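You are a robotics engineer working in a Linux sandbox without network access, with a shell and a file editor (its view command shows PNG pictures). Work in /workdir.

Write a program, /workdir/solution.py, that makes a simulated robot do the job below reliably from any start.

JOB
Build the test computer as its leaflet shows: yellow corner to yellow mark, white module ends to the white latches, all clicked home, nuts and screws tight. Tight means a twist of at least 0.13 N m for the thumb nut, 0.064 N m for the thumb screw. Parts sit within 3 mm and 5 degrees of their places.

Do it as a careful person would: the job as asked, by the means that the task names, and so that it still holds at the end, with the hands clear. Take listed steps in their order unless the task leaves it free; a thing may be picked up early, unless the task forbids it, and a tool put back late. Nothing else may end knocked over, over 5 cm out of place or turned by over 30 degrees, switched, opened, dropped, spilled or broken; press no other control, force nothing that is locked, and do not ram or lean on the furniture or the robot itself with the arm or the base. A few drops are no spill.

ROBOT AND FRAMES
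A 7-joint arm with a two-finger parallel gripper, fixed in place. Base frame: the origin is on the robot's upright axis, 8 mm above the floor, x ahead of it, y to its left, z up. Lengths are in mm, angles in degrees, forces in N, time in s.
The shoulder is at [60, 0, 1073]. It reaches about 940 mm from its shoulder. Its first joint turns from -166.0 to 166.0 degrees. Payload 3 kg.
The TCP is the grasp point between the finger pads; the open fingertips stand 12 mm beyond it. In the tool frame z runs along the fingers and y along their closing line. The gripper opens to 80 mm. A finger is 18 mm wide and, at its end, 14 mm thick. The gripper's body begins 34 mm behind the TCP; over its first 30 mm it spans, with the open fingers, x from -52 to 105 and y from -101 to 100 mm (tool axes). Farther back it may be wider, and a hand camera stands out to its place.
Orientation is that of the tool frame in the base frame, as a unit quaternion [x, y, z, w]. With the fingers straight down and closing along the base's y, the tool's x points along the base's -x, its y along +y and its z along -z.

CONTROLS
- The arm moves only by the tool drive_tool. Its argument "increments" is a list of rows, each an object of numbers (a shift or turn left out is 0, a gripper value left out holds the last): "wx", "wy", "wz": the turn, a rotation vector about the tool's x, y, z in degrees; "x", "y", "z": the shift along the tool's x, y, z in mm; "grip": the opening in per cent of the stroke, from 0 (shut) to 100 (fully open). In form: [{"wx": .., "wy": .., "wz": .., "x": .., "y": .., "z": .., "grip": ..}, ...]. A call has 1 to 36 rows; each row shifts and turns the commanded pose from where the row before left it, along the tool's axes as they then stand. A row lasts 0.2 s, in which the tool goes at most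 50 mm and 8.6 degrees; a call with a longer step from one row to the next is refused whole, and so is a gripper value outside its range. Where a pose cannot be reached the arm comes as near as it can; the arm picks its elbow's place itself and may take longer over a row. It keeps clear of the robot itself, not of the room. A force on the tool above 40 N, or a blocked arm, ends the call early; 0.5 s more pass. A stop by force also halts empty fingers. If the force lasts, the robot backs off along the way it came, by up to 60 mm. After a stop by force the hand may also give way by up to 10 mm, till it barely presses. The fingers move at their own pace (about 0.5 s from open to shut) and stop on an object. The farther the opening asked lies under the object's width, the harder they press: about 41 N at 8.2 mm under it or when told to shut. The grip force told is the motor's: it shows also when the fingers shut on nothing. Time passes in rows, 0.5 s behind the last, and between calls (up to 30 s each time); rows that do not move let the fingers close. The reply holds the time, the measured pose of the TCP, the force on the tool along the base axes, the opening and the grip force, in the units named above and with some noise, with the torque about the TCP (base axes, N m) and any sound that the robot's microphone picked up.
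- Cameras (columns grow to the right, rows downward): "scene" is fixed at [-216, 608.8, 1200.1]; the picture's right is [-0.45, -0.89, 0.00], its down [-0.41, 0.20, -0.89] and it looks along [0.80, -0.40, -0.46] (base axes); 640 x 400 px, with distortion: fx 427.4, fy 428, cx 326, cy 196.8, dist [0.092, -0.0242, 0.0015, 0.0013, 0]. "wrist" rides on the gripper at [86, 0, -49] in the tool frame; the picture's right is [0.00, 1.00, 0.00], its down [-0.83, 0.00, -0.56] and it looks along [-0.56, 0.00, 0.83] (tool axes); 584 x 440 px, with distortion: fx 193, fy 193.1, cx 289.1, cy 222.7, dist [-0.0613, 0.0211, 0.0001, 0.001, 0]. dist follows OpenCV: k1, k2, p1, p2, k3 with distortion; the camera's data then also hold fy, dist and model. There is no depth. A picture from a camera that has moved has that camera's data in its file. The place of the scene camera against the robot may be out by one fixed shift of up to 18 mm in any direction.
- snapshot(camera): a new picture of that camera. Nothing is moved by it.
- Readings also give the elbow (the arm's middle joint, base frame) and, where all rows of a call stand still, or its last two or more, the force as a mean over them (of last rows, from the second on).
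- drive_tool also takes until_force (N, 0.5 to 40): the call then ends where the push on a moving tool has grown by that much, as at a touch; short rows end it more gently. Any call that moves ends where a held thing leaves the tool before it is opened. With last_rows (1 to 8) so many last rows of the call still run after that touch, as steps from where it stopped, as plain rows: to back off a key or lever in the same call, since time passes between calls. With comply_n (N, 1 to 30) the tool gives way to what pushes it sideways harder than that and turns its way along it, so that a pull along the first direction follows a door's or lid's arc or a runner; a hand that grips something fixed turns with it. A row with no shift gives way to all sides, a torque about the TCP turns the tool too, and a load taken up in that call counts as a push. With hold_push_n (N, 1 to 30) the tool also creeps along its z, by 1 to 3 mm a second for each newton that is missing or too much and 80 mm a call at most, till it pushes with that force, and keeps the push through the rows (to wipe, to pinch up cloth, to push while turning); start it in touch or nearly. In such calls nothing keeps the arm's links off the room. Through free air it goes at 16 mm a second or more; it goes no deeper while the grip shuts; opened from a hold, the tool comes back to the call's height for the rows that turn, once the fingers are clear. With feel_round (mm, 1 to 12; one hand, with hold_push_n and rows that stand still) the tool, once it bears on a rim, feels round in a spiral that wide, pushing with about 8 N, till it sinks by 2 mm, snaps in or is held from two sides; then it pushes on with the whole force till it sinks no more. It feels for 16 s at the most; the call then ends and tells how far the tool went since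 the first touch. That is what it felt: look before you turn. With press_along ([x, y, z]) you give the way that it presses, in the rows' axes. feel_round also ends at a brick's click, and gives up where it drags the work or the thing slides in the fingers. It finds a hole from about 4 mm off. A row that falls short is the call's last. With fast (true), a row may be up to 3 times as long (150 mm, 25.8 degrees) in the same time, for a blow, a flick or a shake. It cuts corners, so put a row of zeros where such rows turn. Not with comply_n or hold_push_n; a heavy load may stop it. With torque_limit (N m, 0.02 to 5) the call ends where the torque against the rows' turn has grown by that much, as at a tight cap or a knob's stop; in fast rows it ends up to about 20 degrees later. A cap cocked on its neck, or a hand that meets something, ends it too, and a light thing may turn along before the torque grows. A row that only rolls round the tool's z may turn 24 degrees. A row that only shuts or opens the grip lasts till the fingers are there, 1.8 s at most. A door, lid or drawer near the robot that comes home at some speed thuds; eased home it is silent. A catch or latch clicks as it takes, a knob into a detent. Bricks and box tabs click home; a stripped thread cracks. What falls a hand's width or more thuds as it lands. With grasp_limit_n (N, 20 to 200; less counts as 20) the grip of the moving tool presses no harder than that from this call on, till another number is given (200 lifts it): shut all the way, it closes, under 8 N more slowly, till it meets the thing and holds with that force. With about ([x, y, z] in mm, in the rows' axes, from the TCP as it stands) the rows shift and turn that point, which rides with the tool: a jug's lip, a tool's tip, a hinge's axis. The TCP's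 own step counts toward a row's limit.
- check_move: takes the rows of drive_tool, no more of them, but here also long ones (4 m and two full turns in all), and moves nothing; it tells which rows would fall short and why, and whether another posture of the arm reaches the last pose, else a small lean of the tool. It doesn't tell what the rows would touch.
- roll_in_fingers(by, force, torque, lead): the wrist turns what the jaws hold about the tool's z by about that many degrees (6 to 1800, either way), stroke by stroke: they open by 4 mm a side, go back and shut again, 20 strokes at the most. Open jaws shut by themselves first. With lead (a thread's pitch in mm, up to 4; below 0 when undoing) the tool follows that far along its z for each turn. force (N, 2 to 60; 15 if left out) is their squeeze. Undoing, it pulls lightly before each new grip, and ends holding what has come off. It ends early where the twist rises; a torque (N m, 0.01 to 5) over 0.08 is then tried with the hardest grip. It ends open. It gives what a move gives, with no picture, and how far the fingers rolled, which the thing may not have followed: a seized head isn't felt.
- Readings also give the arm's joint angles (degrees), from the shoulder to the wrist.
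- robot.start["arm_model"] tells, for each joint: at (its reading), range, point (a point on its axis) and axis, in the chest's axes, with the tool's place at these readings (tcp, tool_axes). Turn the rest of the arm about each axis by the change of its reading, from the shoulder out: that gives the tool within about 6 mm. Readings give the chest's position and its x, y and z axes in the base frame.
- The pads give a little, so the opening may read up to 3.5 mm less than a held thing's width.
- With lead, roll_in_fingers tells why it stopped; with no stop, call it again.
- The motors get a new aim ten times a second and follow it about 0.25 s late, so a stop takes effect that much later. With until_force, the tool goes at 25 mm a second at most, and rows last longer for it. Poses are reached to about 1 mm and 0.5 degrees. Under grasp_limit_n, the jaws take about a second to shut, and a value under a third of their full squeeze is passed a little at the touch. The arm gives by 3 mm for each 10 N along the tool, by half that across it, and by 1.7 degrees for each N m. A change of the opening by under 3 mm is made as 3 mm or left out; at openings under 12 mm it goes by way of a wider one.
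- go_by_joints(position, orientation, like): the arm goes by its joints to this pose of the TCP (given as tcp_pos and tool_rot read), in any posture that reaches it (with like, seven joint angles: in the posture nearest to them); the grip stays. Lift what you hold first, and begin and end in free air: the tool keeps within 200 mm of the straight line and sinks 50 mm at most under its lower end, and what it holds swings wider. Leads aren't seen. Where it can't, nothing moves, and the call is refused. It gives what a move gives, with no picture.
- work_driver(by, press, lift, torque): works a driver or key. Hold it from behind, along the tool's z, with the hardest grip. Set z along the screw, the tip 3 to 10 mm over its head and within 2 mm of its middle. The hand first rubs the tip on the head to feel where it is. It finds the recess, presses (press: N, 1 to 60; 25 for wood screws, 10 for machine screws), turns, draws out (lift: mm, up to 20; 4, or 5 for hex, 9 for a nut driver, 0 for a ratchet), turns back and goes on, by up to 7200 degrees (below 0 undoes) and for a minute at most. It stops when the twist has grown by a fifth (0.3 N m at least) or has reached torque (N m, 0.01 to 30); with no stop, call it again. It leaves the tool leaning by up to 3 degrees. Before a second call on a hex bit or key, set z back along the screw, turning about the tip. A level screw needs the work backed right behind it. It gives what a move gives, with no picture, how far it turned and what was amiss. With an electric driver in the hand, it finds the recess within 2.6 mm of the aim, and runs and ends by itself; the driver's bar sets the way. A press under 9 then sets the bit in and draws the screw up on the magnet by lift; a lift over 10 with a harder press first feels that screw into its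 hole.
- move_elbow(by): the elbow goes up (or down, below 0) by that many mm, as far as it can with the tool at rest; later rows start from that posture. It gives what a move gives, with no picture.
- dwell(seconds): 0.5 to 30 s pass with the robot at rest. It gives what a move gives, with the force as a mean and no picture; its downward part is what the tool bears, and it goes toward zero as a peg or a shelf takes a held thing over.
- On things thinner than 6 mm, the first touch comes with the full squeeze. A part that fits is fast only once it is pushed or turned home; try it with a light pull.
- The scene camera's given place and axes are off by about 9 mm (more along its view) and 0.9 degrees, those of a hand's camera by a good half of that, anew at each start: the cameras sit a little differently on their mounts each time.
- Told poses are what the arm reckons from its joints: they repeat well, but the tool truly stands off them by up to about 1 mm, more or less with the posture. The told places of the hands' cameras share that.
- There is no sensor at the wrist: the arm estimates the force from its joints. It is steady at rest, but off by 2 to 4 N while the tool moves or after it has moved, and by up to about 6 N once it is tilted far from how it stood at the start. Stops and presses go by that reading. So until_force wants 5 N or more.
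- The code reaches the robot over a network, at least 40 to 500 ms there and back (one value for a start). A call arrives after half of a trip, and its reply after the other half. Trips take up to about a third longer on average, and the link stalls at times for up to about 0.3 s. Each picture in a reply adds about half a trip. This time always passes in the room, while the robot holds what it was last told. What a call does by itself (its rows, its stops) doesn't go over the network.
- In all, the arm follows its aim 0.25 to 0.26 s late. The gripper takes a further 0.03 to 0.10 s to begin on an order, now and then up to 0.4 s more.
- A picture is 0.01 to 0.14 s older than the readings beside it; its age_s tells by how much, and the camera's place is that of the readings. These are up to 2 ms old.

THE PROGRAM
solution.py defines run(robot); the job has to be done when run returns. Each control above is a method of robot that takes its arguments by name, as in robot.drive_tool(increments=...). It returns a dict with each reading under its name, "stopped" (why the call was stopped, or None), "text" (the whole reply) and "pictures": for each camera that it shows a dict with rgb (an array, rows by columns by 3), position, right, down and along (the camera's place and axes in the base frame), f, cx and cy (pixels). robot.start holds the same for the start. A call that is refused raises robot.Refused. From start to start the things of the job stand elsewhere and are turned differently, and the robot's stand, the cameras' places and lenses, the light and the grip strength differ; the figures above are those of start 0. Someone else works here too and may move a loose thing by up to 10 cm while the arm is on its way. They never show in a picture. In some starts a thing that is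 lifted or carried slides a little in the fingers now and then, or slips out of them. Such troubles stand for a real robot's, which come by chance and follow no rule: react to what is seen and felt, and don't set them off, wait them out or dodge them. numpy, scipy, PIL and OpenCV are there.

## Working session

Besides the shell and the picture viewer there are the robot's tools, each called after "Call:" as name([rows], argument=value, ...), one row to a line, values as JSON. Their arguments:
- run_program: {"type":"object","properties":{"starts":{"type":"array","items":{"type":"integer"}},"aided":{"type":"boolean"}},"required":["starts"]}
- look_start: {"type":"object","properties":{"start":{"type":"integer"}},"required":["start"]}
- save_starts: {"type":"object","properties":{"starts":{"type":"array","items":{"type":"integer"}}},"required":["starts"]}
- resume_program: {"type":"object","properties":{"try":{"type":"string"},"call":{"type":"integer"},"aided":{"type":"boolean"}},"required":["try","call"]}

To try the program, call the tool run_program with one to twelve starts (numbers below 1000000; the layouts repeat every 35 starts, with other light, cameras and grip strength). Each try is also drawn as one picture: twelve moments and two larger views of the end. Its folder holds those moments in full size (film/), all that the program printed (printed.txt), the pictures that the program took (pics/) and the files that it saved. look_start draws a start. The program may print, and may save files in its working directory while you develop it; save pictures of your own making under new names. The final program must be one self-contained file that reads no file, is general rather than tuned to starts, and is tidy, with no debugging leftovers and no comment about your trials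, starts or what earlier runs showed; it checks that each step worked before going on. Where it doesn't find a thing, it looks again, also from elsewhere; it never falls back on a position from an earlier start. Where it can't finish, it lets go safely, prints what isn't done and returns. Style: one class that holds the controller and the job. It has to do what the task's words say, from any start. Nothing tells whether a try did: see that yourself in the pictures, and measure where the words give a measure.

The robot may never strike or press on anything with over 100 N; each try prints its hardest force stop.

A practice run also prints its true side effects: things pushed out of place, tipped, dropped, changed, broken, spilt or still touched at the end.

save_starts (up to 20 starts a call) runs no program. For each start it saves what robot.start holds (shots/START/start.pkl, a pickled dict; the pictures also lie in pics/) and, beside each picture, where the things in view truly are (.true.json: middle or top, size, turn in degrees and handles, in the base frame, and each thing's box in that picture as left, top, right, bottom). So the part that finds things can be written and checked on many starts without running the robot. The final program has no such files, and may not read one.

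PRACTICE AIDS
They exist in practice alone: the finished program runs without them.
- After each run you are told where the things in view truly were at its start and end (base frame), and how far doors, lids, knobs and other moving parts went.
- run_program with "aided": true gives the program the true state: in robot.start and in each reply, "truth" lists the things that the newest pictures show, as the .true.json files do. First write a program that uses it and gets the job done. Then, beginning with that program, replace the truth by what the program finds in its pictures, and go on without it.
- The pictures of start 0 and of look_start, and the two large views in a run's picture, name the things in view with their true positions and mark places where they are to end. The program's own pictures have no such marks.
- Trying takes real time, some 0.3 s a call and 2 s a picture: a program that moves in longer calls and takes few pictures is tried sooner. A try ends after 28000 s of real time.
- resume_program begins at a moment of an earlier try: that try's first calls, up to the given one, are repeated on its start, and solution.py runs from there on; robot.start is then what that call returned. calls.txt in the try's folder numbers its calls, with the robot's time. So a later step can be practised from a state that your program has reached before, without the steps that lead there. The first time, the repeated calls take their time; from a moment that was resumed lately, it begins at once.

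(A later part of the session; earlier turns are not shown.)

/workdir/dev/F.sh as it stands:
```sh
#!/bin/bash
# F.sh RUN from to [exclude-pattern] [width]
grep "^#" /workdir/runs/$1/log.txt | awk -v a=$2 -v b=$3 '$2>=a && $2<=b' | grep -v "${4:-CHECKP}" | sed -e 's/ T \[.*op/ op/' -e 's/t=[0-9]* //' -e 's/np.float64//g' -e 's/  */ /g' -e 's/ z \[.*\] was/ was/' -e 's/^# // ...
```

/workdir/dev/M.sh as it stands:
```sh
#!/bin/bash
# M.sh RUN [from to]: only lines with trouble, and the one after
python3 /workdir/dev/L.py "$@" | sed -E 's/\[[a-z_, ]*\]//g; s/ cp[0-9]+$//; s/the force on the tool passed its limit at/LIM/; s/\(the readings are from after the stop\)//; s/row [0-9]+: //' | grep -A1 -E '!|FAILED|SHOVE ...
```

Call:
run_program(starts=[175,178,180,181,183,186,188,190,191,193], aided=true)

```text
start 175: the program ran to its end; ended at 3296 s after 1220 calls; force stops 0; side effects: none; picture: runs/044_start175/film.png
truly, at the start (base frame, mm): processor middle [667.0, 49.0, 747.0], turned -21.0 degrees; heat sink middle [872.0, -5.0, 752.0], turned -171.0 degrees; thumb nut middle [555.0, 42.0, 741.0], turned -160.0 degrees; thumb nut middle [948.0, 68.0, 741.0], turned 80.0 degrees; cooler fan middle [809.0, -145.0, 740.0], turned 96.0 degrees; long memory module middle [814.0, 197.0, 756.0], turned -45.0 degrees; long memory module middle [832.0, 179.0, 756.0], turned -45.0 degrees; long memory module middle [851.0, 161.0, 756.0], turned -45.0 degrees; long memory module middle [869.0, 142.0, 756.0], turned -45.0 degrees; graphics card middle [458.0, 531.0, 772.0], turned -50.0 degrees; network card middle [239.0, 399.0, 737.0], turned -67.0 degrees; sound card middle [405.0, 603.0, 772.0], turned -50.0 degrees; thumb screw middle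 [413.0, 406.0, 739.0], turned -49.0 degrees; thumb screw middle [622.0, 553.0, 739.0], turned -136.0 degrees; thumb screw middle [358.0, 332.0, 739.0], turned 177.0 degrees; boot stick middle [695.0, -43.0, 759.0], turned -49.0 degrees
truly, at the end (base frame, mm): heat sink middle [609.0, 218.0, 782.0], turned 133.0 degrees; thumb nut middle [572.0, 184.0, 783.0], turned -125.0 degrees; thumb nut middle [647.0, 255.0, 783.0], turned -152.0 degrees; cooler fan middle [609.0, 218.0, 805.0], turned 133.0 degrees; long memory module middle [652.0, 174.0, 776.0], turned -47.0 degrees; long memory module middle [567.0, 265.0, 776.0], turned -47.0 degrees; long memory module middle [552.0, 281.0, 775.0], turned -47.0 degrees; long memory module middle [667.0, 158.0, 775.0], turned -47.0 degrees; graphics card middle [577.0, 348.0, 791.0], turned -47.0 degrees; network card middle [560.0, 383.0, 791.0], turned -47.0 degrees; sound card middle [529.0, 408.0, 791.0], turned -47.0 degrees; thumb screw middle [580.0, 456.0, 830.0], turned -27.0 degrees; thumb screw middle [607.0, 427.0, 830.0], turned -40.0 degrees; thumb screw middle [634.0, 398.0, 830.0], turned -8.0 degrees; boot stick middle [540.0, 154.0, 781.0], turned 133.0 degrees; mainboard test frame middle [582.0, 269.0, 778.0], turned -47.0 degrees
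truly, parts that move: mailer right inner wall turns from 90 (shut) to 0 (open) degrees: -0 at the start, -0 to -0 on the way, -0 at the end

start 178: the program ran to its end; ended at 2587 s after 1228 calls; force stops 0; side effects: none; picture: runs/044_start178/film.png
truly, at the start (base frame, mm): processor middle [570.0, 79.0, 751.0], turned -28.0 degrees; heat sink middle [850.0, 149.0, 756.0], turned -25.0 degrees; thumb nut middle [631.0, 175.0, 744.0], turned 31.0 degrees; thumb nut middle [685.0, -34.0, 744.0], turned 21.0 degrees; cooler fan middle [753.0, 12.0, 743.0], turned -124.0 degrees; long memory module middle [702.0, 263.0, 760.0], turned -30.0 degrees; long memory module middle [725.0, 250.0, 760.0], turned -30.0 degrees; long memory module middle [747.0, 237.0, 760.0], turned -30.0 degrees; long memory module middle [770.0, 224.0, 760.0], turned -30.0 degrees; graphics card middle [388.0, 569.0, 750.0], turned 137.0 degrees; network card middle [326.0, 609.0, 776.0], turned -43.0 degrees; sound card middle [289.0, 636.0, 776.0], turned -43.0 degrees; thumb screw middle [291.0, 488.0, 742.0], turned -152.0 degrees; thumb screw middle [197.0, 574.0, 742.0], turned 52.0 degrees; thumb screw middle [327.0, 271.0, 742.0], turned 49.0 degrees; boot stick middle [640.0, 31.0, 763.0], turned -33.0 degrees
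truly, at the end (base frame, mm): heat sink middle [515.0, 303.0, 785.0], turned 137.0 degrees; thumb nut middle [479.0, 266.0, 787.0], turned 100.0 degrees; thumb nut middle [550.0, 342.0, 787.0], turned 67.0 degrees; cooler fan middle [515.0, 303.0, 809.0], turned -43.0 degrees; long memory module middle [560.0, 261.0, 780.0], turned -43.0 degrees; long memory module middle [453.0, 361.0, 779.0], turned -43.0 degrees; long memory module middle [470.0, 346.0, 779.0], turned -43.0 degrees; long memory module middle [576.0, 247.0, 779.0], turned -43.0 degrees; graphics card middle [474.0, 429.0, 795.0], turned -43.0 degrees; network card middle [454.0, 463.0, 795.0], turned -43.0 degrees; sound card middle [422.0, 487.0, 795.0], turned -43.0 degrees; thumb screw middle [528.0, 483.0, 834.0], turned -5.0 degrees; thumb screw middle [498.0, 511.0, 834.0], turned 0.0 degrees; thumb screw middle [469.0, 538.0, 834.0], turned 11.0 degrees; boot stick middle [450.0, 234.0, 784.0], turned 137.0 degrees; mainboard test frame middle [484.0, 352.0, 782.0], turned -43.0 degrees

start 180: the program ran to its end; ended at 2913 s after 1253 calls; force stops 0; side effects: none; picture: runs/044_start180/film.png
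truly, at the start (base frame, mm): processor middle [560.0, -115.0, 756.0], turned -64.0 degrees; heat sink middle [915.0, -41.0, 761.0], turned 59.0 degrees; thumb nut middle [620.0, -149.0, 750.0], turned -89.0 degrees; thumb nut middle [593.0, -270.0, 750.0], turned 110.0 degrees; cooler fan middle [776.0, -193.0, 749.0], turned 62.0 degrees; long memory module middle [698.0, 36.0, 766.0], turned -57.0 degrees; long memory module middle [713.0, 14.0, 766.0], turned -57.0 degrees; long memory module middle [727.0, -8.0, 766.0], turned -57.0 degrees; long memory module middle [741.0, -30.0, 766.0], turned -57.0 degrees; graphics card middle [433.0, 398.0, 781.0], turned -56.0 degrees; network card middle [417.0, 332.0, 753.0], turned 124.0 degrees; sound card middle [316.0, 463.0, 754.0], turned 124.0 degrees; thumb screw middle [347.0, 107.0, 748.0], turned -58.0 degrees; thumb screw middle [318.0, 367.0, 748.0], turned -123.0 degrees; thumb screw middle [234.0, 265.0, 748.0], turned 86.0 degrees; boot stick middle [580.0, -209.0, 768.0], turned -54.0 degrees
truly, at the end (base frame, mm): heat sink middle [533.0, 101.0, 791.0], turned 124.0 degrees; thumb nut middle [576.0, 130.0, 793.0], turned 149.0 degrees; thumb nut middle [490.0, 72.0, 793.0], turned -113.0 degrees; cooler fan middle [533.0, 101.0, 815.0], turned -56.0 degrees; long memory module middle [498.0, 152.0, 785.0], turned -56.0 degrees; long memory module middle [568.0, 50.0, 785.0], turned -56.0 degrees; long memory module middle [486.0, 170.0, 785.0], turned -56.0 degrees; long memory module middle [581.0, 31.0, 785.0], turned -56.0 degrees; graphics card middle [521.0, 232.0, 800.0], turned -56.0 degrees; network card middle [509.0, 270.0, 800.0], turned -55.0 degrees; sound card middle [482.0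, 300.0, 800.0], turned -55.0 degrees; thumb screw middle [585.0, 273.0, 840.0], turned -18.0 degrees; thumb screw middle [540.0, 339.0, 840.0], turned 45.0 degrees; thumb screw middle [563.0, 306.0, 840.0], turned -33.0 degrees; boot stick middle [455.0, 47.0, 790.0], turned -56.0 degrees; mainboard test frame middle [514.0, 154.0, 787.0], turned -56.0 degrees
truly, parts that move: mailer right inner wall turns from 90 (shut) to 0 (open) degrees: -0 at the start, -0 to -0 on the way, -0 at the end; mailer right wall top turns from 90 (shut) to 0 (open) degrees: -0 at the start, -0 to -0 on the way, -0 at the end; mailer right front ear turns from 90 (shut) to 0 (open) degrees: -0 at the start, -0 to -0 on the way, -0 at the end

start 181: the program ran to its end; ended at 2786 s after 1294 calls; force stops 0; side effects: none; picture: runs/044_start181/film.png
truly, at the start (base frame, mm): processor middle [543.0, 33.0, 753.0], turned -65.0 degrees; heat sink middle [777.0, 15.0, 758.0], turned -129.0 degrees; thumb nut middle [777.0, 240.0, 747.0], turned 81.0 degrees; thumb nut middle [879.0, 141.0, 747.0], turned 47.0 degrees; cooler fan middle [684.0, -64.0, 746.0], turned 51.0 degrees; long memory module middle [635.0, 182.0, 763.0], turned -47.0 degrees; long memory module middle [653.0, 164.0, 763.0], turned -47.0 degrees; long memory module middle [671.0, 145.0, 763.0], turned -47.0 degrees; long memory module middle [689.0, 126.0, 763.0], turned -47.0 degrees; graphics card middle [345.0, 559.0, 778.0], turned -53.0 degrees; network card middle [115.0, 355.0, 744.0], turned 153.0 degrees; sound card middle [296.0, 634.0, 778.0], turned -53.0 degrees; thumb screw middle [231.0, 449.0, 745.0], turned -14.0 degrees; thumb screw middle [282.0, 425.0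, 745.0], turned -145.0 degrees; thumb screw middle [124.0, 540.0, 745.0], turned -83.0 degrees; boot stick middle [626.0, 4.0, 765.0], turned -16.0 degrees
truly, at the end (base frame, mm): heat sink middle [486.0, 247.0, 788.0], turned 140.0 degrees; thumb nut middle [520.0, 285.0, 789.0], turned 19.0 degrees; thumb nut middle [452.0, 206.0, 790.0], turned -104.0 degrees; cooler fan middle [486.0, 247.0, 812.0], turned -40.0 degrees; long memory module middle [422.0, 300.0, 782.0], turned -41.0 degrees; long memory module middle [439.0, 286.0, 782.0], turned -41.0 degrees; long memory module middle [533.0, 205.0, 782.0], turned -41.0 degrees; long memory module middle [550.0, 191.0, 782.0], turned -41.0 degrees; graphics card middle [440.0, 370.0, 797.0], turned -41.0 degrees; network card middle [419.0, 403.0, 797.0], turned -40.0 degrees; sound card middle [385.0, 425.0, 797.0], turned -41.0 degrees; thumb screw middle [431.0, 478.0, 837.0], turned -10.0 degrees; thumb screw middle [461.0, 452.0, 837.0], turned 30.0 degrees; thumb screw middle [491.0, 426.0, 837.0], turned 12.0 degrees; boot stick middle [425.0, 174.0, 787.0], turned -41.0 degrees; mainboard test frame middle [453.0, 292.0, 784.0], turned -41.0 degrees

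start 183: the program ran to its end; ended at 3236 s after 1371 calls; force stops 0; side effects: none; picture: runs/044_start183/film.png
truly, at the start (base frame, mm): processor middle [505.0, 161.0, 755.0], turned -7.0 degrees; heat sink middle [819.0, 277.0, 760.0], turned -7.0 degrees; thumb nut middle [595.0, 54.0, 749.0], turned -156.0 degrees; thumb nut middle [427.0, 190.0, 749.0], turned -8.0 degrees; cooler fan middle [695.0, 153.0, 748.0], turned -17.0 degrees; long memory module middle [591.0, 276.0, 765.0], turned -31.0 degrees; long memory module middle [613.0, 263.0, 765.0], turned -31.0 degrees; long memory module middle [635.0, 249.0, 765.0], turned -31.0 degrees; long memory module middle [658.0, 236.0, 765.0], turned -31.0 degrees; graphics card middle [271.0, 678.0, 780.0], turned -30.0 degrees; network card middle [237.0, 710.0, 780.0], turned -30.0 degrees; sound card middle [196.0, 728.0, 780.0], turned -30.0 degrees; thumb screw middle [38.0, 556.0, 747.0], turned -159.0 degrees; thumb screw middle [93.0, 590.0, 747.0], turned -67.0 degrees; thumb screw middle [256.0, 537.0, 747.0], turned 179.0 degrees; boot stick middle [622.0, 99.0, 767.0], turned -34.0 degrees
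truly, at the end (base frame, mm): heat sink middle [448.0, 362.0, 790.0], turned -34.0 degrees; thumb nut middle [419.0, 319.0, 792.0], turned -128.0 degrees; thumb nut middle [478.0, 405.0, 792.0], turned -6.0 degrees; cooler fan middle [448.0, 362.0, 814.0], turned 146.0 degrees; long memory module middle [397.0, 397.0, 784.0], turned -34.0 degrees; long memory module middle [379.0, 409.0, 784.0], turned -34.0 degrees; long memory module middle [518.0, 315.0, 784.0], turned -34.0 degrees; long memory module middle [500.0, 327.0, 784.0], turned -34.0 degrees; graphics card middle [389.0, 480.0, 799.0], turned -34.0 degrees; network card middle [365.0, 510.0, 799.0], turned -34.0 degrees; sound card middle [329.0, 529.0, 799.0], turned -34.0 degrees; thumb screw middle [434.0, 541.0, 839.0], turned -7.0 degrees; thumb screw middle [401.0, 564.0, 839.0], turned 27.0 degrees; thumb screw middle [368.0, 586.0, 839.0], turned 20.0 degrees; boot stick middle [395.0, 283.0, 789.0], turned -34.0 degrees; mainboard test frame middle [411.0, 404.0, 786.0], turned -34.0 degrees
truly, parts that move: mailer right inner wall turns from 90 (shut) to 0 (open) degrees: -0 at the start, -0 to -0 on the way, -0 at the end

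start 186: the program ran to its end; ended at 2936 s after 1238 calls; force stops 0; side effects: none; picture: runs/044_start186/film.png
truly, at the start (base frame, mm): processor middle [574.0, 71.0, 763.0], turned -58.0 degrees; heat sink middle [910.0, 244.0, 768.0], turned -104.0 degrees; thumb nut middle [721.0, 371.0, 756.0], turned -118.0 degrees; thumb nut middle [869.0, 23.0, 756.0], turned 127.0 degrees; cooler fan middle [699.0, 42.0, 755.0], turned -50.0 degrees; long memory module middle [695.0, 260.0, 772.0], turned -37.0 degrees; long memory module middle [716.0, 244.0, 772.0], turned -37.0 degrees; long memory module middle [736.0, 229.0, 772.0], turned -37.0 degrees; long memory module middle [757.0, 213.0, 772.0], turned -37.0 degrees; graphics card middle [373.0, 576.0, 788.0], turned -50.0 degrees; network card middle [353.0, 617.0, 788.0], turned -50.0 degrees; sound card middle [320.0, 648.0, 788.0], turned -50.0 degrees; thumb screw middle [296.0, 477.0, 754.0], turned 144.0 degrees; thumb screw middle [84.0, 465.0, 754.0], turned 23.0 degrees; thumb screw middle [199.0, 510.0, 754.0], turned 99.0 degrees; boot stick middle [642.0, 141.0, 775.0], turned -32.0 degrees
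truly, at the end (base frame, mm): heat sink middle [515.0, 287.0, 798.0], turned -37.0 degrees; thumb nut middle [484.0, 246.0, 799.0], turned -137.0 degrees; thumb nut middle [546.0, 329.0, 799.0], turned 55.0 degrees; cooler fan middle [515.0, 287.0, 821.0], turned 143.0 degrees; long memory module middle [564.0, 251.0, 791.0], turned -37.0 degrees; long memory module middle [465.0, 324.0, 792.0], turned -37.0 degrees; long memory module middle [447.0, 338.0, 791.0], turned -37.0 degrees; long memory module middle [582.0, 238.0, 791.0], turned -37.0 degrees; graphics card middle [460.0, 408.0, 807.0], turned -37.0 degrees; network card middle [437.0, 439.0, 807.0], turned -37.0 degrees; sound card middle [402.0, 459.0, 807.0], turned -37.0 degrees; thumb screw middle [508.0, 467.0, 846.0], turned -108.0 degrees; thumb screw middle [443.0, 515.0, 846.0], turned -7.0 degrees; thumb screw middle [475.0, 491.0, 846.0], turned -8.0 degrees; boot stick middle [458.0, 211.0, 797.0], turned 143.0 degrees; mainboard test frame middle [479.0, 331.0, 794.0], turned -37.0 degrees

start 188: the program ran to its end; ended at 1609 s after 973 calls; force stops 0; side effects: pc nut on the floor; picture: runs/044_start188/film.png
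truly, at the start (base frame, mm): processor middle [614.0, -59.0, 752.0], turned -80.0 degrees; heat sink middle [858.0, -47.0, 758.0], turned -59.0 degrees; thumb nut middle [758.0, -117.0, 746.0], turned -115.0 degrees; thumb nut middle [858.0, 157.0, 746.0], turned 102.0 degrees; cooler fan middle [794.0, -177.0, 745.0], turned 149.0 degrees; long memory module middle [717.0, 65.0, 762.0], turned -54.0 degrees; long memory module middle [732.0, 44.0, 762.0], turned -54.0 degrees; long memory module middle [747.0, 23.0, 762.0], turned -54.0 degrees; long memory module middle [763.0, 2.0, 762.0], turned -54.0 degrees; graphics card middle [500.0, 480.0, 778.0], turned -55.0 degrees; network card middle [483.0, 523.0, 777.0], turned -55.0 degrees; sound card middle [588.0, 665.0, 743.0], turned 135.0 degrees; thumb screw middle [364.0, 443.0, 744.0], turned 153.0 degrees; thumb screw middle [418.0, 158.0, 744.0], turned -97.0 degrees; thumb screw middle [407.0, 368.0, 744.0], turned -26.0 degrees; boot stick middle [663.0, -104.0, 764.0], turned -52.0 degrees
truly, at the end (base frame, mm): heat sink middle [590.0, 181.0, 788.0], turned 126.0 degrees; thumb nut middle [548.0, 151.0, 789.0], turned -99.0 degrees; cooler fan middle [794.0, -177.0, 745.0], turned 149.0 degrees; long memory module middle [717.0, 65.0, 762.0], turned -54.0 degrees; long memory module middle [732.0, 44.0, 762.0], turned -54.0 degrees; long memory module middle [747.0, 23.0, 762.0], turned -54.0 degrees; long memory module middle [763.0, 2.0, 762.0], turned -54.0 degrees; graphics card middle [500.0, 480.0, 778.0], turned -55.0 degrees; network card middle [483.0, 523.0, 777.0], turned -55.0 degrees; sound card middle [588.0, 665.0, 743.0], turned 135.0 degrees; thumb screw middle [364.0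, 443.0, 744.0], turned 153.0 degrees; thumb screw middle [418.0, 158.0, 744.0], turned -97.0 degrees; thumb screw middle [407.0, 368.0, 744.0], turned -26.0 degrees; boot stick middle [663.0, -104.0, 764.0], turned -52.0 degrees; pink screw stand middle [329.0, 418.0, 743.0], turned -55.0 degrees; label middle [315.0, 629.0, 812.0], turned -55.0 degrees
Not finished (the thumb nut was not found). Still to be fitted: thumb nut, cooler fan, memory module, memory module, memory module, memory module, sound card, network card, graphics card, thumb screw, thumb screw, thumb screw, boot stick.

start 190: the program ran to its end; ended at 2842 s after 1200 calls; force stops 0; side effects: none; picture: runs/044_start190/film.png
truly, at the start (base frame, mm): processor middle [576.0, 192.0, 753.0], turned -58.0 degrees; heat sink middle [878.0, 242.0, 758.0], turned 81.0 degrees; thumb nut middle [501.0, 112.0, 747.0], turned 26.0 degrees; thumb nut middle [762.0, 120.0, 747.0], turned 59.0 degrees; cooler fan middle [609.0, -27.0, 746.0], turned 133.0 degrees; long memory module middle [663.0, 300.0, 763.0], turned -54.0 degrees; long memory module middle [679.0, 280.0, 763.0], turned -54.0 degrees; long memory module middle [694.0, 259.0, 763.0], turned -54.0 degrees; long memory module middle [709.0, 238.0, 763.0], turned -54.0 degrees; graphics card middle [350.0, 652.0, 778.0], turned -29.0 degrees; network card middle [316.0, 683.0, 778.0], turned -29.0 degrees; sound card middle [274.0, 700.0, 778.0], turned -29.0 degrees; thumb screw middle [262.0, 499.0, 745.0], turned -153.0 degrees; thumb screw middle [72.0, 522.0, 745.0], turned 44.0 degrees; thumb screw middle [109.0, 466.0, 745.0], turned -142.0 degrees; boot stick middle [536.0, 22.0, 765.0], turned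 -49.0 degrees
truly, at the end (base frame, mm): heat sink middle [457.0, 309.0, 788.0], turned 135.0 degrees; thumb nut middle [494.0, 345.0, 789.0], turned 6.0 degrees; thumb nut middle [421.0, 272.0, 789.0], turned -146.0 degrees; cooler fan middle [457.0, 309.0, 811.0], turned -45.0 degrees; long memory module middle [398.0, 368.0, 782.0], turned -45.0 degrees; long memory module middle [414.0, 352.0, 782.0], turned -45.0 degrees; long memory module middle [501.0, 264.0, 782.0], turned -45.0 degrees; long memory module middle [517.0, 249.0, 782.0], turned -45.0 degrees; graphics card middle [422.0, 436.0, 797.0], turned -45.0 degrees; network card middle [403.0, 470.0, 797.0], turned -45.0 degrees; sound card middle [372.0, 495.0, 797.0], turned -45.0 degrees; thumb screw middle [477.0, 487.0, 836.0], turned 18.0 degrees; thumb screw middle [449.0, 516.0, 836.0], turned -16.0 degrees; thumb screw middle [421.0, 544.0, 836.0], turned 31.0 degrees; boot stick middle [390.0, 241.0, 787.0], turned -45.0 degrees; mainboard test frame middle [429.0, 357.0, 784.0], turned -45.0 degrees

start 191: the program ran to its end; ended at 2932 s after 1218 calls; force stops 0; side effects: none; picture: runs/044_start191/film.png
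truly, at the start (base frame, mm): processor middle [550.0, 113.0, 760.0], turned -39.0 degrees; heat sink middle [800.0, 179.0, 766.0], turned -49.0 degrees; thumb nut middle [648.0, 147.0, 754.0], turned -101.0 degrees; thumb nut middle [389.0, 182.0, 754.0], turned -44.0 degrees; cooler fan middle [752.0, 28.0, 753.0], turned 171.0 degrees; long memory module middle [679.0, 307.0, 770.0], turned -37.0 degrees; long memory module middle [700.0, 292.0, 770.0], turned -37.0 degrees; long memory module middle [721.0, 276.0, 770.0], turned -37.0 degrees; long memory module middle [741.0, 260.0, 770.0], turned -37.0 degrees; graphics card middle [306.0, 559.0, 786.0], turned -39.0 degrees; network card middle [131.0, 381.0, 751.0], turned -59.0 degrees; sound card middle [268.0, 738.0, 751.0], turned 144.0 degrees; thumb screw middle [53.0, 559.0, 752.0], turned 16.0 degrees; thumb screw middle [207.0, 515.0, 752.0], turned 163.0 degrees; thumb screw middle [282.0, 461.0, 752.0], turned -62.0 degrees; boot stick middle [610.0, 197.0, 773.0], turned -24.0 degrees
truly, at the end (base frame, mm): heat sink middle [485.0, 303.0, 795.0], turned 141.0 degrees; thumb nut middle [453.0, 262.0, 797.0], turned -89.0 degrees; thumb nut middle [519.0, 343.0, 797.0], turned 23.0 degrees; cooler fan middle [485.0, 303.0, 819.0], turned 141.0 degrees; long memory module middle [550.0, 249.0, 789.0], turned -39.0 degrees; long memory module middle [421.0, 356.0, 789.0], turned -39.0 degrees; long memory module middle [437.0, 342.0, 789.0], turned -39.0 degrees; long memory module middle [533.0, 263.0, 789.0], turned -39.0 degrees; graphics card middle [437.0, 426.0, 805.0], turned -39.0 degrees; network card middle [415.0, 458.0, 805.0], turned -39.0 degrees; sound card middle [381.0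, 479.0, 805.0], turned -39.0 degrees; thumb screw middle [425.0, 533.0, 844.0], turned -52.0 degrees; thumb screw middle [487.0, 482.0, 844.0], turned -2.0 degrees; thumb screw middle [456.0, 508.0, 844.0], turned 14.0 degrees; boot stick middle [425.0, 229.0, 794.0], turned 140.0 degrees; mainboard test frame middle [452.0, 348.0, 791.0], turned -39.0 degrees

start 193: the program ran to its end; ended at 2592 s after 1196 calls; force stops 0; side effects: none; picture: runs/044_start193/film.png
truly, at the start (base frame, mm): processor middle [527.0, -73.0, 762.0], turned -62.0 degrees; heat sink middle [881.0, -74.0, 767.0], turned -12.0 degrees; thumb nut middle [673.0, -53.0, 755.0], turned -56.0 degrees; thumb nut middle [465.0, -99.0, 755.0], turned -58.0 degrees; cooler fan middle [626.0, -215.0, 754.0], turned -109.0 degrees; long memory module middle [747.0, 67.0, 771.0], turned -60.0 degrees; long memory module middle [761.0, 44.0, 771.0], turned -60.0 degrees; long memory module middle [774.0, 22.0, 771.0], turned -60.0 degrees; long memory module middle [787.0, -1.0, 771.0], turned -60.0 degrees; graphics card middle [461.0, 445.0, 787.0], turned -50.0 degrees; network card middle [441.0, 486.0, 787.0], turned -50.0 degrees; sound card middle [473.0, 398.0, 758.0], turned -61.0 degrees; thumb screw middle [256.0, 344.0, 753.0], turned -49.0 degrees; thumb screw middle [192.0, 434.0, 753.0], turned -168.0 degrees; thumb screw middle [362.0, 322.0, 753.0], turned -127.0 degrees; boot stick middle [581.0, -41.0, 774.0], turned -48.0 degrees
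truly, at the end (base frame, mm): heat sink middle [537.0, 119.0, 796.0], turned -59.0 degrees; thumb nut middle [581.0, 147.0, 798.0], turned 70.0 degrees; thumb nut middle [492.0, 93.0, 798.0], turned 66.0 degrees; cooler fan middle [537.0, 119.0, 820.0], turned -59.0 degrees; long memory module middle [505.0, 173.0, 790.0], turned -59.0 degrees; long memory module middle [569.0, 67.0, 791.0], turned -59.0 degrees; long memory module middle [494.0, 192.0, 790.0], turned -59.0 degrees; long memory module middle [580.0, 48.0, 790.0], turned -59.0 degrees; graphics card middle [532.0, 252.0, 806.0], turned -59.0 degrees; network card middle [523.0, 290.0, 806.0], turned -59.0 degrees; sound card middle [498.0, 322.0, 806.0], turned -59.0 degrees; thumb screw middle [558.0, 358.0, 845.0], turned 6.0 degrees; thumb screw middle [578.0, 323.0, 845.0], turned 9.0 degrees; thumb screw middle [599.0, 289.0, 845.0], turned -6.0 degrees; boot stick middle [455.0, 71.0, 795.0], turned -59.0 degrees; mainboard test frame middle [521.0, 175.0, 793.0], turned -59.0 degrees
truly, parts that move: mailer right inner wall turns from 90 (shut) to 0 (open) degrees: -0 at the start, -0 to -0 on the way, -0 at the end; mailer right front ear turns from 90 (shut) to 0 (open) degrees: -0 at the start, -0 to -0 on the way, -0 at the end
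```

```bash
cd /workdir; for s in 175 178 180 181 183 186 188 190 191 193; do echo "== $s"; W=200 bash dev/M.sh 044_start$s; grep -E "DEAD|GO HOME" runs/044_start$s/log.txt | cut -c1-150; done
```

```text
== 175
180:nut1.74@140,-180,-14 MOVE179(-6,0,24;0,-76,180)->240,-150 h0.0 185:! the nut is not where it was 
195:nut1.66@241,-116,-13 204:nut1.76@241,-116,-13 FIT142(-7,0,25;0,-46,180)->55,-57 c16.5/17.7 229:p2e(0.1,0.1,3.8) I0.86(-0.3,-0.2,-0.7)z-1.4
== 178
851:gfx1.17@-248,80,-1 MOVE477(-9,92,68;75,0,90)->132,-159 h0.31 855:! the gfx is not where it was 
865:gfx1.36@-248,80,-2 MOVE486(-16,78,52;180,-75,0)->132,-159 h1.44 c1.2/1.5 873:SLID-0.8,1.5,-1.5 876:ERR0.4,1.8,-1.3
== 180
102:sink2.37@387,229,-22 MOVE254(-3,0,31;0,-30,173)->375,120 h0.11 105:! the sink is not where it was 
116:sink2.41@378,286,-22 125:sink2.45@378,286,-22 125:SHOVE sink True 103 [-23. -40.] 0 [366.4 264. 29.7] ypr [ 64. -24.8 -179.4]
143:sink2.62@365,249,-22 MOVE155(2,0,31;180,-45,180)->375,120 h2.03 c56.0/56
== 181
22:scene 0.47 [12.2 -2.7 6.2] ypr [-0.2 0.3 -0.1] 58:STOCK [('card rack', (0.9))] 67:cpu2.05@236,-129,-8 FIT69(0,0,11;-90,0,180)->55,-5 h1.77 c36.5/37.5 73:! the held thing left the tool
84:cpu2.11@237,-129,-9 FIT72(0,0,11;180,0,180)->55,-5 h1.57 c36.5/37.5 101:p1e(-0.5,-0.3,0.0) I2.97(-0.3,0.5,0.2)z-0.9
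524:mod1.1@235,41,-16 FIT30(0,0,42;-90,0,180)->-7,-5 h5.54 c5.7/6 551:p0e(-0.2,0.2,0.4) 554:SLID-0.3,-0.5,0.9 571:p0e(-0.1,-1.1,-0.5) 587:! the mod did not click 
597:mod1.04@261,38,-16 606:mod0.99@287,36,-16 615:mod1.51@209,44,-16 624:mod3.47@-7,-6,8 FIT30(0,0,42;90,0,180)->-7,-5 h3.91 c5.7/6 <snap> 651:p0e(0.2,0.0,-1.1) I3.72(0.3,-0.4,0.0)z-0.7
1153:screw1.17@-400,-25,-15 MOVE268(-9,0,18;180,-64,0)->-288,-145 h0.0 1157:! the screw is not where it was 
1167:screw1.28@-401,-26,-15 MOVE327(-9,0,18;180,-64,0)->-288,-145 h0.0 c12.5/13.8
== 183
210:nut1.26@362,68,-13 FIT102(-7,0,25;180,46,180)->55,-57 h2.03 c16.6/17.7 <thud> 220:! the held thing left the tool
230:nut1.33@438,59,-13 239:nut1.58@437,60,-13 MOVE198(-7,0,26;180,64,180)->300,-150 h1.59 c16.3/17.6
1274:stick1.07@347,-124,-17 FIT35(0,0,40;180,0,180)->55,-100 h3.47 c8.4/8.4 <thud> 1284:! the held thing left the tool
1294:stick1.12@185,-80,-13 1303:stick1.25@185,-80,-13 MOVE509(-7,-2,22;105,0,90)->283,-98 h1.23 c44.2/44.4
== 186
973:screw1.02@-247,16,-14 MOVE136(-6,0,19;0,90,0)->-246,6 h1.41 c12.9/13.8 <thud> 983:! the held thing left the tool
993:screw1.28@-256,48,-15 1002:screw1.09@-256,48,-15 MOVE293(-6,-0,19;-90,-70,-90)->-246,6 h0.87 c12.7/17.0 1010:ERR2.6,-2.5,0.5 1013:ERR3.2,-0.6,0.4
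== 188
151:nut1.67@403,-54,-13 MOVE160(-6,0,24;180,76,180)->360,-150 h1.06 c16.8/17.6 <thud> 161:! the held thing left the tool <thud, thud, thud, thud>
171:nut0.0@362,-138,18 234:nut0.43@-306,254,19 243:nut0.48@-417,270,-13 252:nut0.32@-383,268,-22 261:nut0.33@-294,312,-2 261:WAY 6 270:nut0.01@507,-99,21 279:nut1.49@216,204,-14 MOVE286(-6,-2,15;104,0
971:GIVE UP Traceback (most recent call last): 973:END [, , [('nut', (55.0, 47.0, 15.0))], [('fan', (55.0, -5.0, 44.4))], [('mod', (-7.0, -5.0, 3.0)), ('mod'
# 473 t=662 GO HOME
# 707 t=1206 DEAD END the thumb nut was not found ['next_move']
# 843 t=1412 DEAD END the thumb nut was not found ['next_move']
# 970 t=1599 DEAD END the thumb nut was not found ['next_move']
== 190
== 191
== 193
```

```bash
cd /workdir; bash dev/F.sh 044_start188 145 172 snapshot 330; echo; python3 dev/L.py 044_start188 | tail -12 | cut -c1-1500
```

```text
151 close thumb nut 1.67 [403.1 -54.5 -13.1] ypr [-62.4 90. 177.7]
151 PLAN thumb nut move 160 [-6.2 0. 24.5] ypr [180. 76. 180.] -> [ 360. -149.7 -21.6] ypr [110. -0. 0.]
154 hover thumb nut 1.06 1.67 [0.4 0.4 0.1] ERR [ 0.6 -0.8 -0.5] yaw -115.0 tilt 90 z [737.0, 755.0]
156 closed 16.8 want 17.6 27.2 [1.3, -1.2, 1.9]
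159 in hand thumb nut 16.8 False [(0.46, '-0.3 -0.0 0.1d'), (0.47, '-0.3 -0.0 0.1d')] ERR [-0.4 -0. -0.2] yaw -95.0 tilt 90 was ERR [-0.1 -0.4 -0.2] y
161 MISHAP stopped in row 14: the held thing left the tool; the commanded pose is now the measured one ['carry_out', 'put_down', 'travel', 'find_way', 'follow', 'glide', 'drive']
162 CHECKPOINT move done
171 close thumb nut 0.0 [ 361.8 -138.2 17.9] ypr [110.3 8.5 179.3]

22:scene 0.48 [9.4 1.3 5.3] ypr [-0.3 -0.1 0.3] 58:STOCK [] 67:cpu2.52@264,-125,-9 FIT69(0,0,11;90,0,180)->55,-5 h2.92 c36.3/37.5 85:p1e(-0.1,0.2,0.2) I1.97(-0.2,-0.0,0.2)z0.1 cp97
106:sink2.94@396,80,-22 FIT43(0,0,31;180,0,180)->55,-5 h2.28 c55.9/56 130:p1e(0.2,0.2,0.4) I1.91(-0.4,0.5,-0.2)z0.4 cp142
151:nut1.67@403,-54,-13 MOVE160(-6,0,24;180,76,180)->360,-150 h1.06 c16.8/17.6 <thud> 161:! row 14: the held thing left the tool[put_down, travel, find_way, follow, glide, drive] <thud, thud, thud, thud> cp162
171:nut0.0@362,-138,18 234:nut0.43@-306,254,19 243:nut0.48@-417,270,-13 252:nut0.32@-383,268,-22 261:nut0.33@-294,312,-2 261:WAY 6 270:nut0.01@507,-99,21 279:nut1.49@216,204,-14 MOVE286(-6,-2,15;104,0,90)->209,-75 h2.33 c29.6/30.0 cp301
310:nut0.0@216,205,-13 319:nut4.06@191,116,67 328:nut0.0@187,84,64 337:nut0.29@-365,286,-13 346:nut0.22@-286,311,2 355:nut0.39@-286,285,-15 409:nut0.31@-380,266,-23 418:nut0.33@-380,270,-23 427:nut0.38@-286,286,-14 436:nut1.8@212,-74,-13 FIT173(-7,0,25;180,46,180)->55,-57 h2.68 c16.8/17.7 462:p2e(-0.1,0.0,4.8) 465:SHORT 8 row 6, 7, 8 (row 6: joint 5, 6 at its end (1 is at the shoulder); short by 6.0 mm and 7.0 degrees; ano 468:SHORT 5 row 3, 4, 5 (row 3: joint 5, 6 at its end (1 is at the shoulder); short by 6.0 mm and 7.0 degrees; ano 469:SHORT 5 row 3, 4 (row 3: joint 5, 6 at its end (1 is at the shoulder); short by 7.0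 mm and 8.0 degrees; anothe 470:SHORT 7 row 3, 4, 5, 6 (row 3: joint 5, 6 at its end (1 is at the shoulder); short by 4.0 mm and 3.0 degrees;  471:SHORT 6 row 3, 4, 5 (row 3: joint 5, 6 at its end (1 is at the shoulder); short by 3.0 mm and 3.0 degrees; ano 471:WAY 4 472:SHORT 7 row 3, 4, 5 (row 3: joint 5, 6 at its end (1 is at the shoulder); short by 7.0 mm and 7.0 degrees; ano 472:WAY 5 473:SHORT 8 row 4, 5, 6 (row 4: joint 5, 6 at its end (1 is at the shoulder); short by 11.0 mm and 7.0 degrees; an 473:GO HOME 474:SHORT 5 row 2, 3, 4, 5 (row 2: joint 5, 6 at its end (1 is at the shoulder); short by 38.0 mm and 6.0 degrees; 475:SHORT 6 row 2, 3, 4, 5 (row 2: joint 5, 6 at its end (1 is at the shoulder); short by 33.0 mm and 5.0 degrees; 476:SHORT 8 row 3, 4, 5, 6, 7 (row 3: joint 5, 6 at its end (1 is at the shoulder); short by 39.0 mm and 6.0 degre 477:SH
581:nut0.0@212,-74,-13 590:nut0.0@215,-104,-15 599:nut0.29@-388,278,-13 608:nut0.35@-380,270,-23 617:nut0.24@-277,264,-18 671:nut0.38@-310,260,-18 680:nut0.32@-307,251,24 689:nut0.33@-310,260,-16 698:nut0.28@-275,266,-12 707:nut0.19@50,-36,17 707:DEAD END the nut was not found ['next_move'] cp708
717:nut0.45@-309,259,-19 726:nut0.24@-368,246,-22 735:nut0.4@-417,269,-13 744:nut0.4@-286,286,-12 753:nut0.16@50,-36,17 807:nut0.3@-294,303,-14 816:nut0.27@-382,282,-13 825:nut0.45@-416,271,-13 834:nut0.24@-338,261,25 843:nut0.11@49,-36,16 843:DEAD END the nut was not found ['next_move'] cp844
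853:nut0.41@-279,267,-13 862:nut0.28@-382,282,-13 871:nut0.34@-280,266,-16 880:nut0.35@-274,266,-20 889:nut0.13@49,-36,15 943:nut0.28@-377,241,-22 952:nut0.29@-295,302,-13 961:nut0.4@39,-43,12 970:nut0.35@-284,284,-14 970:DEAD END the nut was not found ['next_move'] cp971
971:GIVE UP Traceback (most recent call last): 973:END [[], [], [('nut', (55.0, 47.0, 15.0))], [('fan', (55.0, -5.0, 44.4))], [('mod', (-7.0, -5.0, 3.0)), ('mod'
```

```bash
cd /workdir; cat src/g_hand.py
```

```text
    # ------------------------------------------------------------ handling

    def set_jaws(self, opening):
        self.drive([self.aim] * 3, opening, grasp_limit_n=200)

    def pick(self, thing, grip, views):
        """Takes a thing in a grip, after a last look from just before it."""
        self.travel(thing.frame @ grip.tool @ shift(z=-HOVER), grip.opening)
        view, screens = self.snap(), self.screens(thing)
        if unit(view.eye[:3, 3] - (thing.frame @ grip.tool)[:3, 3])[2] > 0.3:
            last = judge([view], thing.kind, thing.frame, spread(2, 2), screens, (6, 3, 2))
            say("hover", thing.kind, round(last.merit, 2), round(thing.merit, 2), np.round(step_of(inverse(thing.frame) @ last.frame)[:3], 1), err(thing))  # DEVX
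            thing.doubted = last.merit < 0.35 and not thing.doubted
            if thing.doubted:
                raise RuntimeError(f"the {thing.kind} is not where it was")
            thing.frame = judge([view] * 2 + views, thing.kind, thing.frame, leeway(thing.kind) / 4, screens, (3, 2, 1.5)).frame
        tool = thing.frame @ grip.tool
        tool = shift(z=max(0, -0.3 - self.off_bench(carry(tool, outline(hand_shape(grip.opening)))))) @ tool
        self.approach(tool)
        self.set_jaws(0)
        say("closed", self.opening, "want", round(grip.width, 1), self.reading["grip_force"], self.reading["force"])  # DEVX
        if not max(SHUT, (grip.width if grip.use == FIT else 0.55 * grip.width) - 4.5) < self.opening < grip.width + 3:
            if self.opening <= SHUT and thing.merit < 1:
                self.misses.append(carry(thing.frame, thing.shape.middle))
            self.set_jaws(grip.opening)
            raise RuntimeError(f"the {thing.kind} was not gripped")
        thing.grip, thing.width, thing.down, self.held = inverse(grip.tool), self.opening, -tool[2, :3], thing
        thing.grip[[0, 2], 3] += (inverse(self.tool) @ thing.frame @ grip.tool)[[0, 2], 3]
        thing.taken, thing.trail = thing.grip, [thing.frame]
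        self.glide(shift(z=25) @ self.aim, stride=6, rest=0, until_force=max(ENTRIES[thing.kind].push, 16))
        self.glide(shift(z=35) @ self.aim, stride=15)

    def see_in_hand(self, views, pressed=False):
        """Finds how the held thing sits in the fingers. It may have slid; a card, or what was pressed, may have swung."""
        thing, tool, ray = self.held, views[0].tool, unit(self.mount[:3, 3])
        expected = tool @ thing.taken
        frame, score = fit_shape(views, thing.shape, expected, spread(0.6, (0.3, 0.8, 0.1)), anchor=tool, reaches=(4, 2.5, 1.5))
        down = min((unit(way * (1, 0, 1) + 0.1 * Z) for way in (thing.down, -tool[2, :3])), key=lambda way: abs(way @ ray))
        slides = (0, 3, 6, -3) if abs(down @ ray) < 0.85 else (0,)
        swings = (0, -6, 6) if pressed or thing.kind in CARD_SLOTS else (0,)
        anchor = tool @ pose(axes_from(down, np.cross(Y, down)))
        loose = spread((0.6, 0.6, len(slides)), (0.3, max(*swings, 0.8), 0.1))
        guesses = [anchor @ shift(z=slide) @ turn(Y, swing) @ inverse(anchor) @ expected for slide in slides for swing in swings]
        other, better = max((fit_shape(views, thing.shape, guess, loose, anchor, (5, 3, 2, 1.5), expected=expected)
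                             for guess in guesses), key=lambda fit: fit[1])
        moved = better > (1.05 if pressed else 1.15) * (score + 0.02) and len(slides) > 1
        say("in hand", thing.kind, self.opening, moved, [(float(round(s, 2)), slid(tool, f, thing)) for f, s in ((frame, score), (other, better))], err(thing, other if moved else frame), "was", err(thing, tool @ thing.grip)[:22])  # DEVX
        thing.grip = inverse(tool) @ (other if moved else frame)
        thing.taken = thing.grip if moved else thing.taken

    def sight(self, seat, pressed=False):
        """Looks at the held thing and at what takes it; returns the seat as the camera sees it from here."""
        view, base = self.snap(), self.base_of(self.held.kind)
        self.see_in_hand([view, self.snap("scene")] if self.scene and ENTRIES[self.held.kind].half else [view], pressed)
        frame, score = fit_shape([view], base.shape, base.frame, spread((1.0, 1.0, 0.4), (0.1, 0.1, 0.2)),
                                 anchor=shift(*seat[:3, 3]), reaches=(3, 2, 1.5),
                                 screens=self.screens(base) + [screen(self.held.shape, view.tool @ self.held.grip)])
        say("base", round(score, 2), np.round((inverse(seat) @ frame @ inverse(base.frame) @ seat)[:3, 3], 2))  # DEVX
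        return frame @ inverse(base.frame) @ seat

    def base_of(self, kind):
        return next(thing for thing in self.things if thing.kind == ("heat sink" if kind == "cooler fan" else "board"))

    def lead(self, *frames, stride=2.0):
        """Leads the held thing slowly through poses, in or near touch; returns the force on it."""
        tools = [frame @ inverse(self.held.grip) for frame in frames]
        return self.creep(subdivide([self.aim, *tools], stride, 1.0))

    def creep(self, tools):
        self.drive(tools + tools[-1:] * 2)
        return np.subtract(self.reading["force"], self.unloaded)

    def weigh(self):
        self.drive([self.aim] * 2)
        self.unloaded = np.array(self.reading["mean force"])

    def height_over(self, goal):
        return (self.tool @ self.held.grip - goal)[2, 3]

    def press(self, force, most):
        """Pushes straight down by so many mm at most, till the force is reached, it clicks or the robot stops.

        The hand gives way sideward, and wiggles under a firm push so that nothing stays caught on a chamfer.
        """
        load, start = np.subtract(self.reading["force"], self.unloaded), self.tool[:3, 3]
        with contextlib.suppress(RuntimeError):
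            for _ in range(16):
                gone = start - self.tool[:3, 3]
                if load[2] > (min(force, 24) if self.clicked else force) - 1 or gone[2] > most or norm(gone[:2]) > 4.5:
                    break
                goal = shift(*load[:2] / 3.5, -np.clip((force - load[2]) / 2.6, 1, 3 if load[2] < 9 else 2.2)) @ self.aim
                load = self.creep([goal @ shift(y=side) for side in ((0, 0) if load[2] < 9 else (1.5, 1.5, -1.5, -1.5, 0))])
                rep(self, "press", self.dbg)  # DEVX

    def ease_off(self):
        self.creep(subdivide([self.aim, pose(self.aim[:3, :3], self.tool[:3, 3])], 5))

    def slot_in(self, goal, entry):
        """Sets a long edge into its slot, one end first against the slot's end; tells whether it got down."""
        def slanted(along, height, rise):
            return (goal @ shift(0, along - entry.half, entry.mouth + height)
                    @ turn(X, np.degrees(rise / entry.half / 2)) @ shift(y=entry.half))

        self.lead(slanted(1.6, 2, 5), slanted(1.6, -2.6, 5))
        self.lead(slanted(-2.4, -2.6, 5), stride=1)
        rep(self, "end back", goal)  # DEVX
        self.lead(slanted(-2.4, -2.6, 0), slanted(-1.2, -4.5, 0), stride=1)
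        rep(self, "level", goal)  # DEVX
        return self.height_over(goal) < entry.mouth + 3

    def touch(self, goal, start, lowest):
        """Lowers the held part from a height over a pose till it bears on something; returns its height there."""
        now, height = self.aim @ self.held.grip, start - 4
        self.lead(shift(z=max(0, start + (goal - now)[2, 3])) @ now, *[shift(z=start) @ goal] * 2, shift(z=height) @ goal)
        while self.height_over(goal) < height + 1.5 and height > lowest - 1.5:
            height -= 1.5 if self.height_over(goal) > height + 0.6 else 2.5
            self.lead(shift(z=height) @ goal)
        rep(self, "touch", self.dbg)  # DEVX
        return self.height_over(goal)

    def peg_in(self, goal, entry):
        """Sets a part on its seat, trying round about till it sinks in; tells whether it is worth a push."""
        closing = unit((inverse(goal) @ self.aim)[:3, 1] * (1, 1, 0))
        rim, depth, heights = entry.mouth, entry.mouth - entry.stop, {}

        def probe(place):
            return self.touch(goal @ shift(*np.dot(place, [np.cross(closing, Z), closing])), rim + 3, rim - depth - 3)

        if entry.rim:
            felt = probe((0, entry.rim))
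            rim = felt if felt > rim - 4 else rim
        for _ in range(entry.tries):
            lower = [place for place, height in heights.items() if entry.sunk / 2 < rim - height <= entry.sunk]
            place = min((place for place in itertools.product(range(-6, 7), range(-2, 3)) if place not in heights),
                        key=lambda place: norm((place - np.mean(lower or [(0, 0)], 0)) * (1 if lower else 0.45, 1)))
            heights[place] = height = probe(place)
            if entry.sunk < rim - height < depth + 3:
                return True
            if height > rim + 0.7:
                rim, heights = height, {place: height}
        if entry.push > 10:
            probe(min(heights, key=heights.get))
        return entry.push > 10

    def insert(self, seat):
        """Brings the held part to its seat and pushes it home; tells whether it clicked, if it should."""
        entry = ENTRIES[self.held.kind]
        ahead = shift(0, -3 * bool(entry.half), entry.mouth + 7)
        self.held.trail.append(seat @ shift(z=entry.stop))
        self.travel(seat @ shift(0, ahead[1, 3], entry.high) @ inverse(self.held.grip))
        for attempt, (x, y) in enumerate(((0, 0), (0, -1), (0.8, 0.8), (-0.8, 0), (0, 2))[:5 if entry.half else 3]):
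            self.settle(self.sight(seat, attempt > 0) @ ahead @ inverse(self.held.grip), stride=10, until_force=12)
            self.weigh()
            checkpoint(self, "over " + self.held.kind)  # DEVX
            goal, self.clicked = self.sight(seat), False
            self.dbg = goal  # DEVX
            if self.slot_in(goal @ shift(x, y), entry) if entry.half else self.peg_in(goal, entry):
                self.press(entry.push, entry.mouth + 2)
                self.ease_off()
                rep(self, "eased", goal)  # DEVX
                if self.clicked or entry.push < 10:
                    return True
                if attempt and self.height_over(goal) < 2.5 and norm((self.tool @ self.held.grip - goal)[:2, 3]) < 3:
                    return False
            self.lead(goal @ ahead @ shift(y=-ahead[1, 3], z=4), stride=3)
        raise RuntimeError(f"the {self.held.kind} did not go home")

    def tamp(self, thing, seat):
        """Presses a part that slides in the fingers home with their tips."""
        tools = [seat @ shift(z=thing.shape.high[0, 2] + TIP + 9) @ turn(Z, yaw) @ DOWNWARD @ shift(y=5) for yaw in (90, 270)]
        tool = next(filter(self.posture, tools), tools[0])
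        self.travel(shift(z=HOVER) @ tool, 0)
        self.approach(tool)
        self.weigh()
        self.press(36, 11)
        self.ease_off()
        self.glide(shift(z=HOVER) @ tool, stride=10)
        if not self.clicked:
            raise RuntimeError(f"the {thing.kind} did not click")

    def put_down(self, goal):
        """Lays the held thing down; to the bench's edge it comes from over the bench."""
        tool = shift(z=40) @ goal @ inverse(self.held.grip)
        inland = shift(*self.edge[:3, 1] * max(0, 80 - (inverse(self.edge) @ goal)[1, 3])) @ tool
        self.travel(inland if self.reachable(inland) and self.free(inland, self.opening) > 12 else tool)
        self.see_in_hand([self.snap()])
        self.glide(*(shift(z=height) @ goal @ inverse(self.held.grip) for height in (30, 8)), stride=10, until_force=12)
        self.dbg = goal  # DEVX
        self.touch(goal, 7, -2)
        self.ease_off()

    def release(self, opening):
        """Lets go, opening the jaws no wider than there is room for, and draws back."""
        if self.clearance(self.aim, opening, 2.0) < min(1.5, self.clearance(self.aim, self.opening, 2.0) - 0.5):
            opening = self.opening + SLACK + 0.6
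        thing, self.held = self.held, None
        thing.frame, thing.askew, thing.trail = self.tool @ thing.grip, True, []
        self.set_jaws(opening)
        self.glide(self.aim @ shift(z=-HOVER), stride=10)

    def shove(self, move):
        """Pushes a thing along with a fingertip, or draws it along under a light press."""
        say("SHOVE", move.thing.kind, move.pressing, round(move.cost), np.round(move.push @ self.board[:3, :2]), round(move.opening), fmt(inverse(self.board) @ move.tool))  # DEVX
        self.setbacks.append(move.tool)
        move.thing.mishaps = 0
        self.travel(move.tool @ shift(z=-HOVER), move.opening)
        self.approach(move.tool @ shift(z=-4 * move.pressing))
        move.thing.frame, move.thing.trail = shift(*0.8 * move.push) @ move.thing.frame, [move.thing.frame]
        if move.pressing:
            for push in ([np.zeros(3)] * 9, np.linspace(0, move.push, 16)):
                self.drive([shift(*each) @ self.aim for each in push], hold_push_n=6, press_along=(-self.aim[2, :3]).tolist())
                self.lose_aim()
        else:
            self.glide(shift(*move.push) @ move.tool, stride=5, until_force=12)
        self.glide(shift(*-2 * unit(move.push)) @ self.aim @ shift(z=-HOVER), stride=8)

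    def screw_down(self, thing, degrees):
        """Runs a nut or screw down between the fingers, by so many degrees or till it is tight."""
        thread = THREADS[thing.kind]
        over = self.board @ shift(*thing.place) @ shift(z=thread.height)
        tools = [over @ turn(Z, yaw + 28) @ DOWNWARD for yaw in (90, 270)]
        tool = next((each for each in tools if self.posture(each) and self.posture(each @ turn(Z, 60))), tools[0])
        self.travel(tool @ shift(z=-HOVER), thread.opening)
        self.approach(tool)
        checkpoint(self, "round " + thing.kind)  # DEVX

        def roll(stroke, twist):
            self.glide(tool, opening=thread.opening, rest=0)
            reply = self.note(self.robot.roll_in_fingers(by=stroke, force=15, lead=0.8, torque=twist))
            self.lose_aim()
            if reply["stopped"] or reply.get("strokes") != 1: rep(self, "rolled %s" % twist, over)  # DEVX
            return "torque asked for" in str(reply["stopped"])

        thing.tight = any(roll(thread.stroke, thread.twists[0]) for _ in range(degrees // thread.stroke))
        if thing.tight:
            any(roll(56, thread.twists[1]) for _ in range(2))
        self.glide(self.aim @ shift(z=-HOVER), stride=10)

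    def recover(self):
        """Frees the hand after a mishap: what it still holds is laid on the open bench."""
        thing = self.held
        if thing:
            thing.frame, thing.askew, thing.width = self.tool @ thing.grip, True, 0.0
        if thing and self.opening > SHUT:
            self.glide(shift(z=40) @ self.aim, stride=8)
            self.lay_down(thing)
        elif thing:
            self.held = None
            thing.trail.append(thing.frame)
            while (carry(thing.frame, outline(thing.shape))[:, 2].min() > self.bench + 10
                   and self.room(thing.shape, thing.frame, 5.0, [thing]) > 4):
                thing.frame = shift(z=-4) @ thing.frame
        if self.clearance(self.aim, self.opening) < 15:
            self.glide(self.aim @ shift(z=-HOVER), stride=10)

    def lay_down(self, thing):
        """Lowers a thing onto the open bench by feel, however it hangs in the fingers."""
        for place in self.open_places(thing, 8):
            tool = turn(Z, heading(place - self.shoulder) - heading(self.aim[:3, 3] - self.shoulder)) @ self.aim
            tool[:3, 3] = place
            tool = shift(z=self.bench + 1 - self.lowest(tool, 80)) @ tool
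            if self.reachable(tool) and self.room(hand_shape(80), tool, 10.0) > 5:
                break
        self.travel(shift(z=CRUISE) @ tool)
        with contextlib.suppress(RuntimeError):
            self.glide(tool, stride=5, until_force=6)
        self.release(min(self.opening + 20, 80))
        thing.trail = [thing.frame]
```

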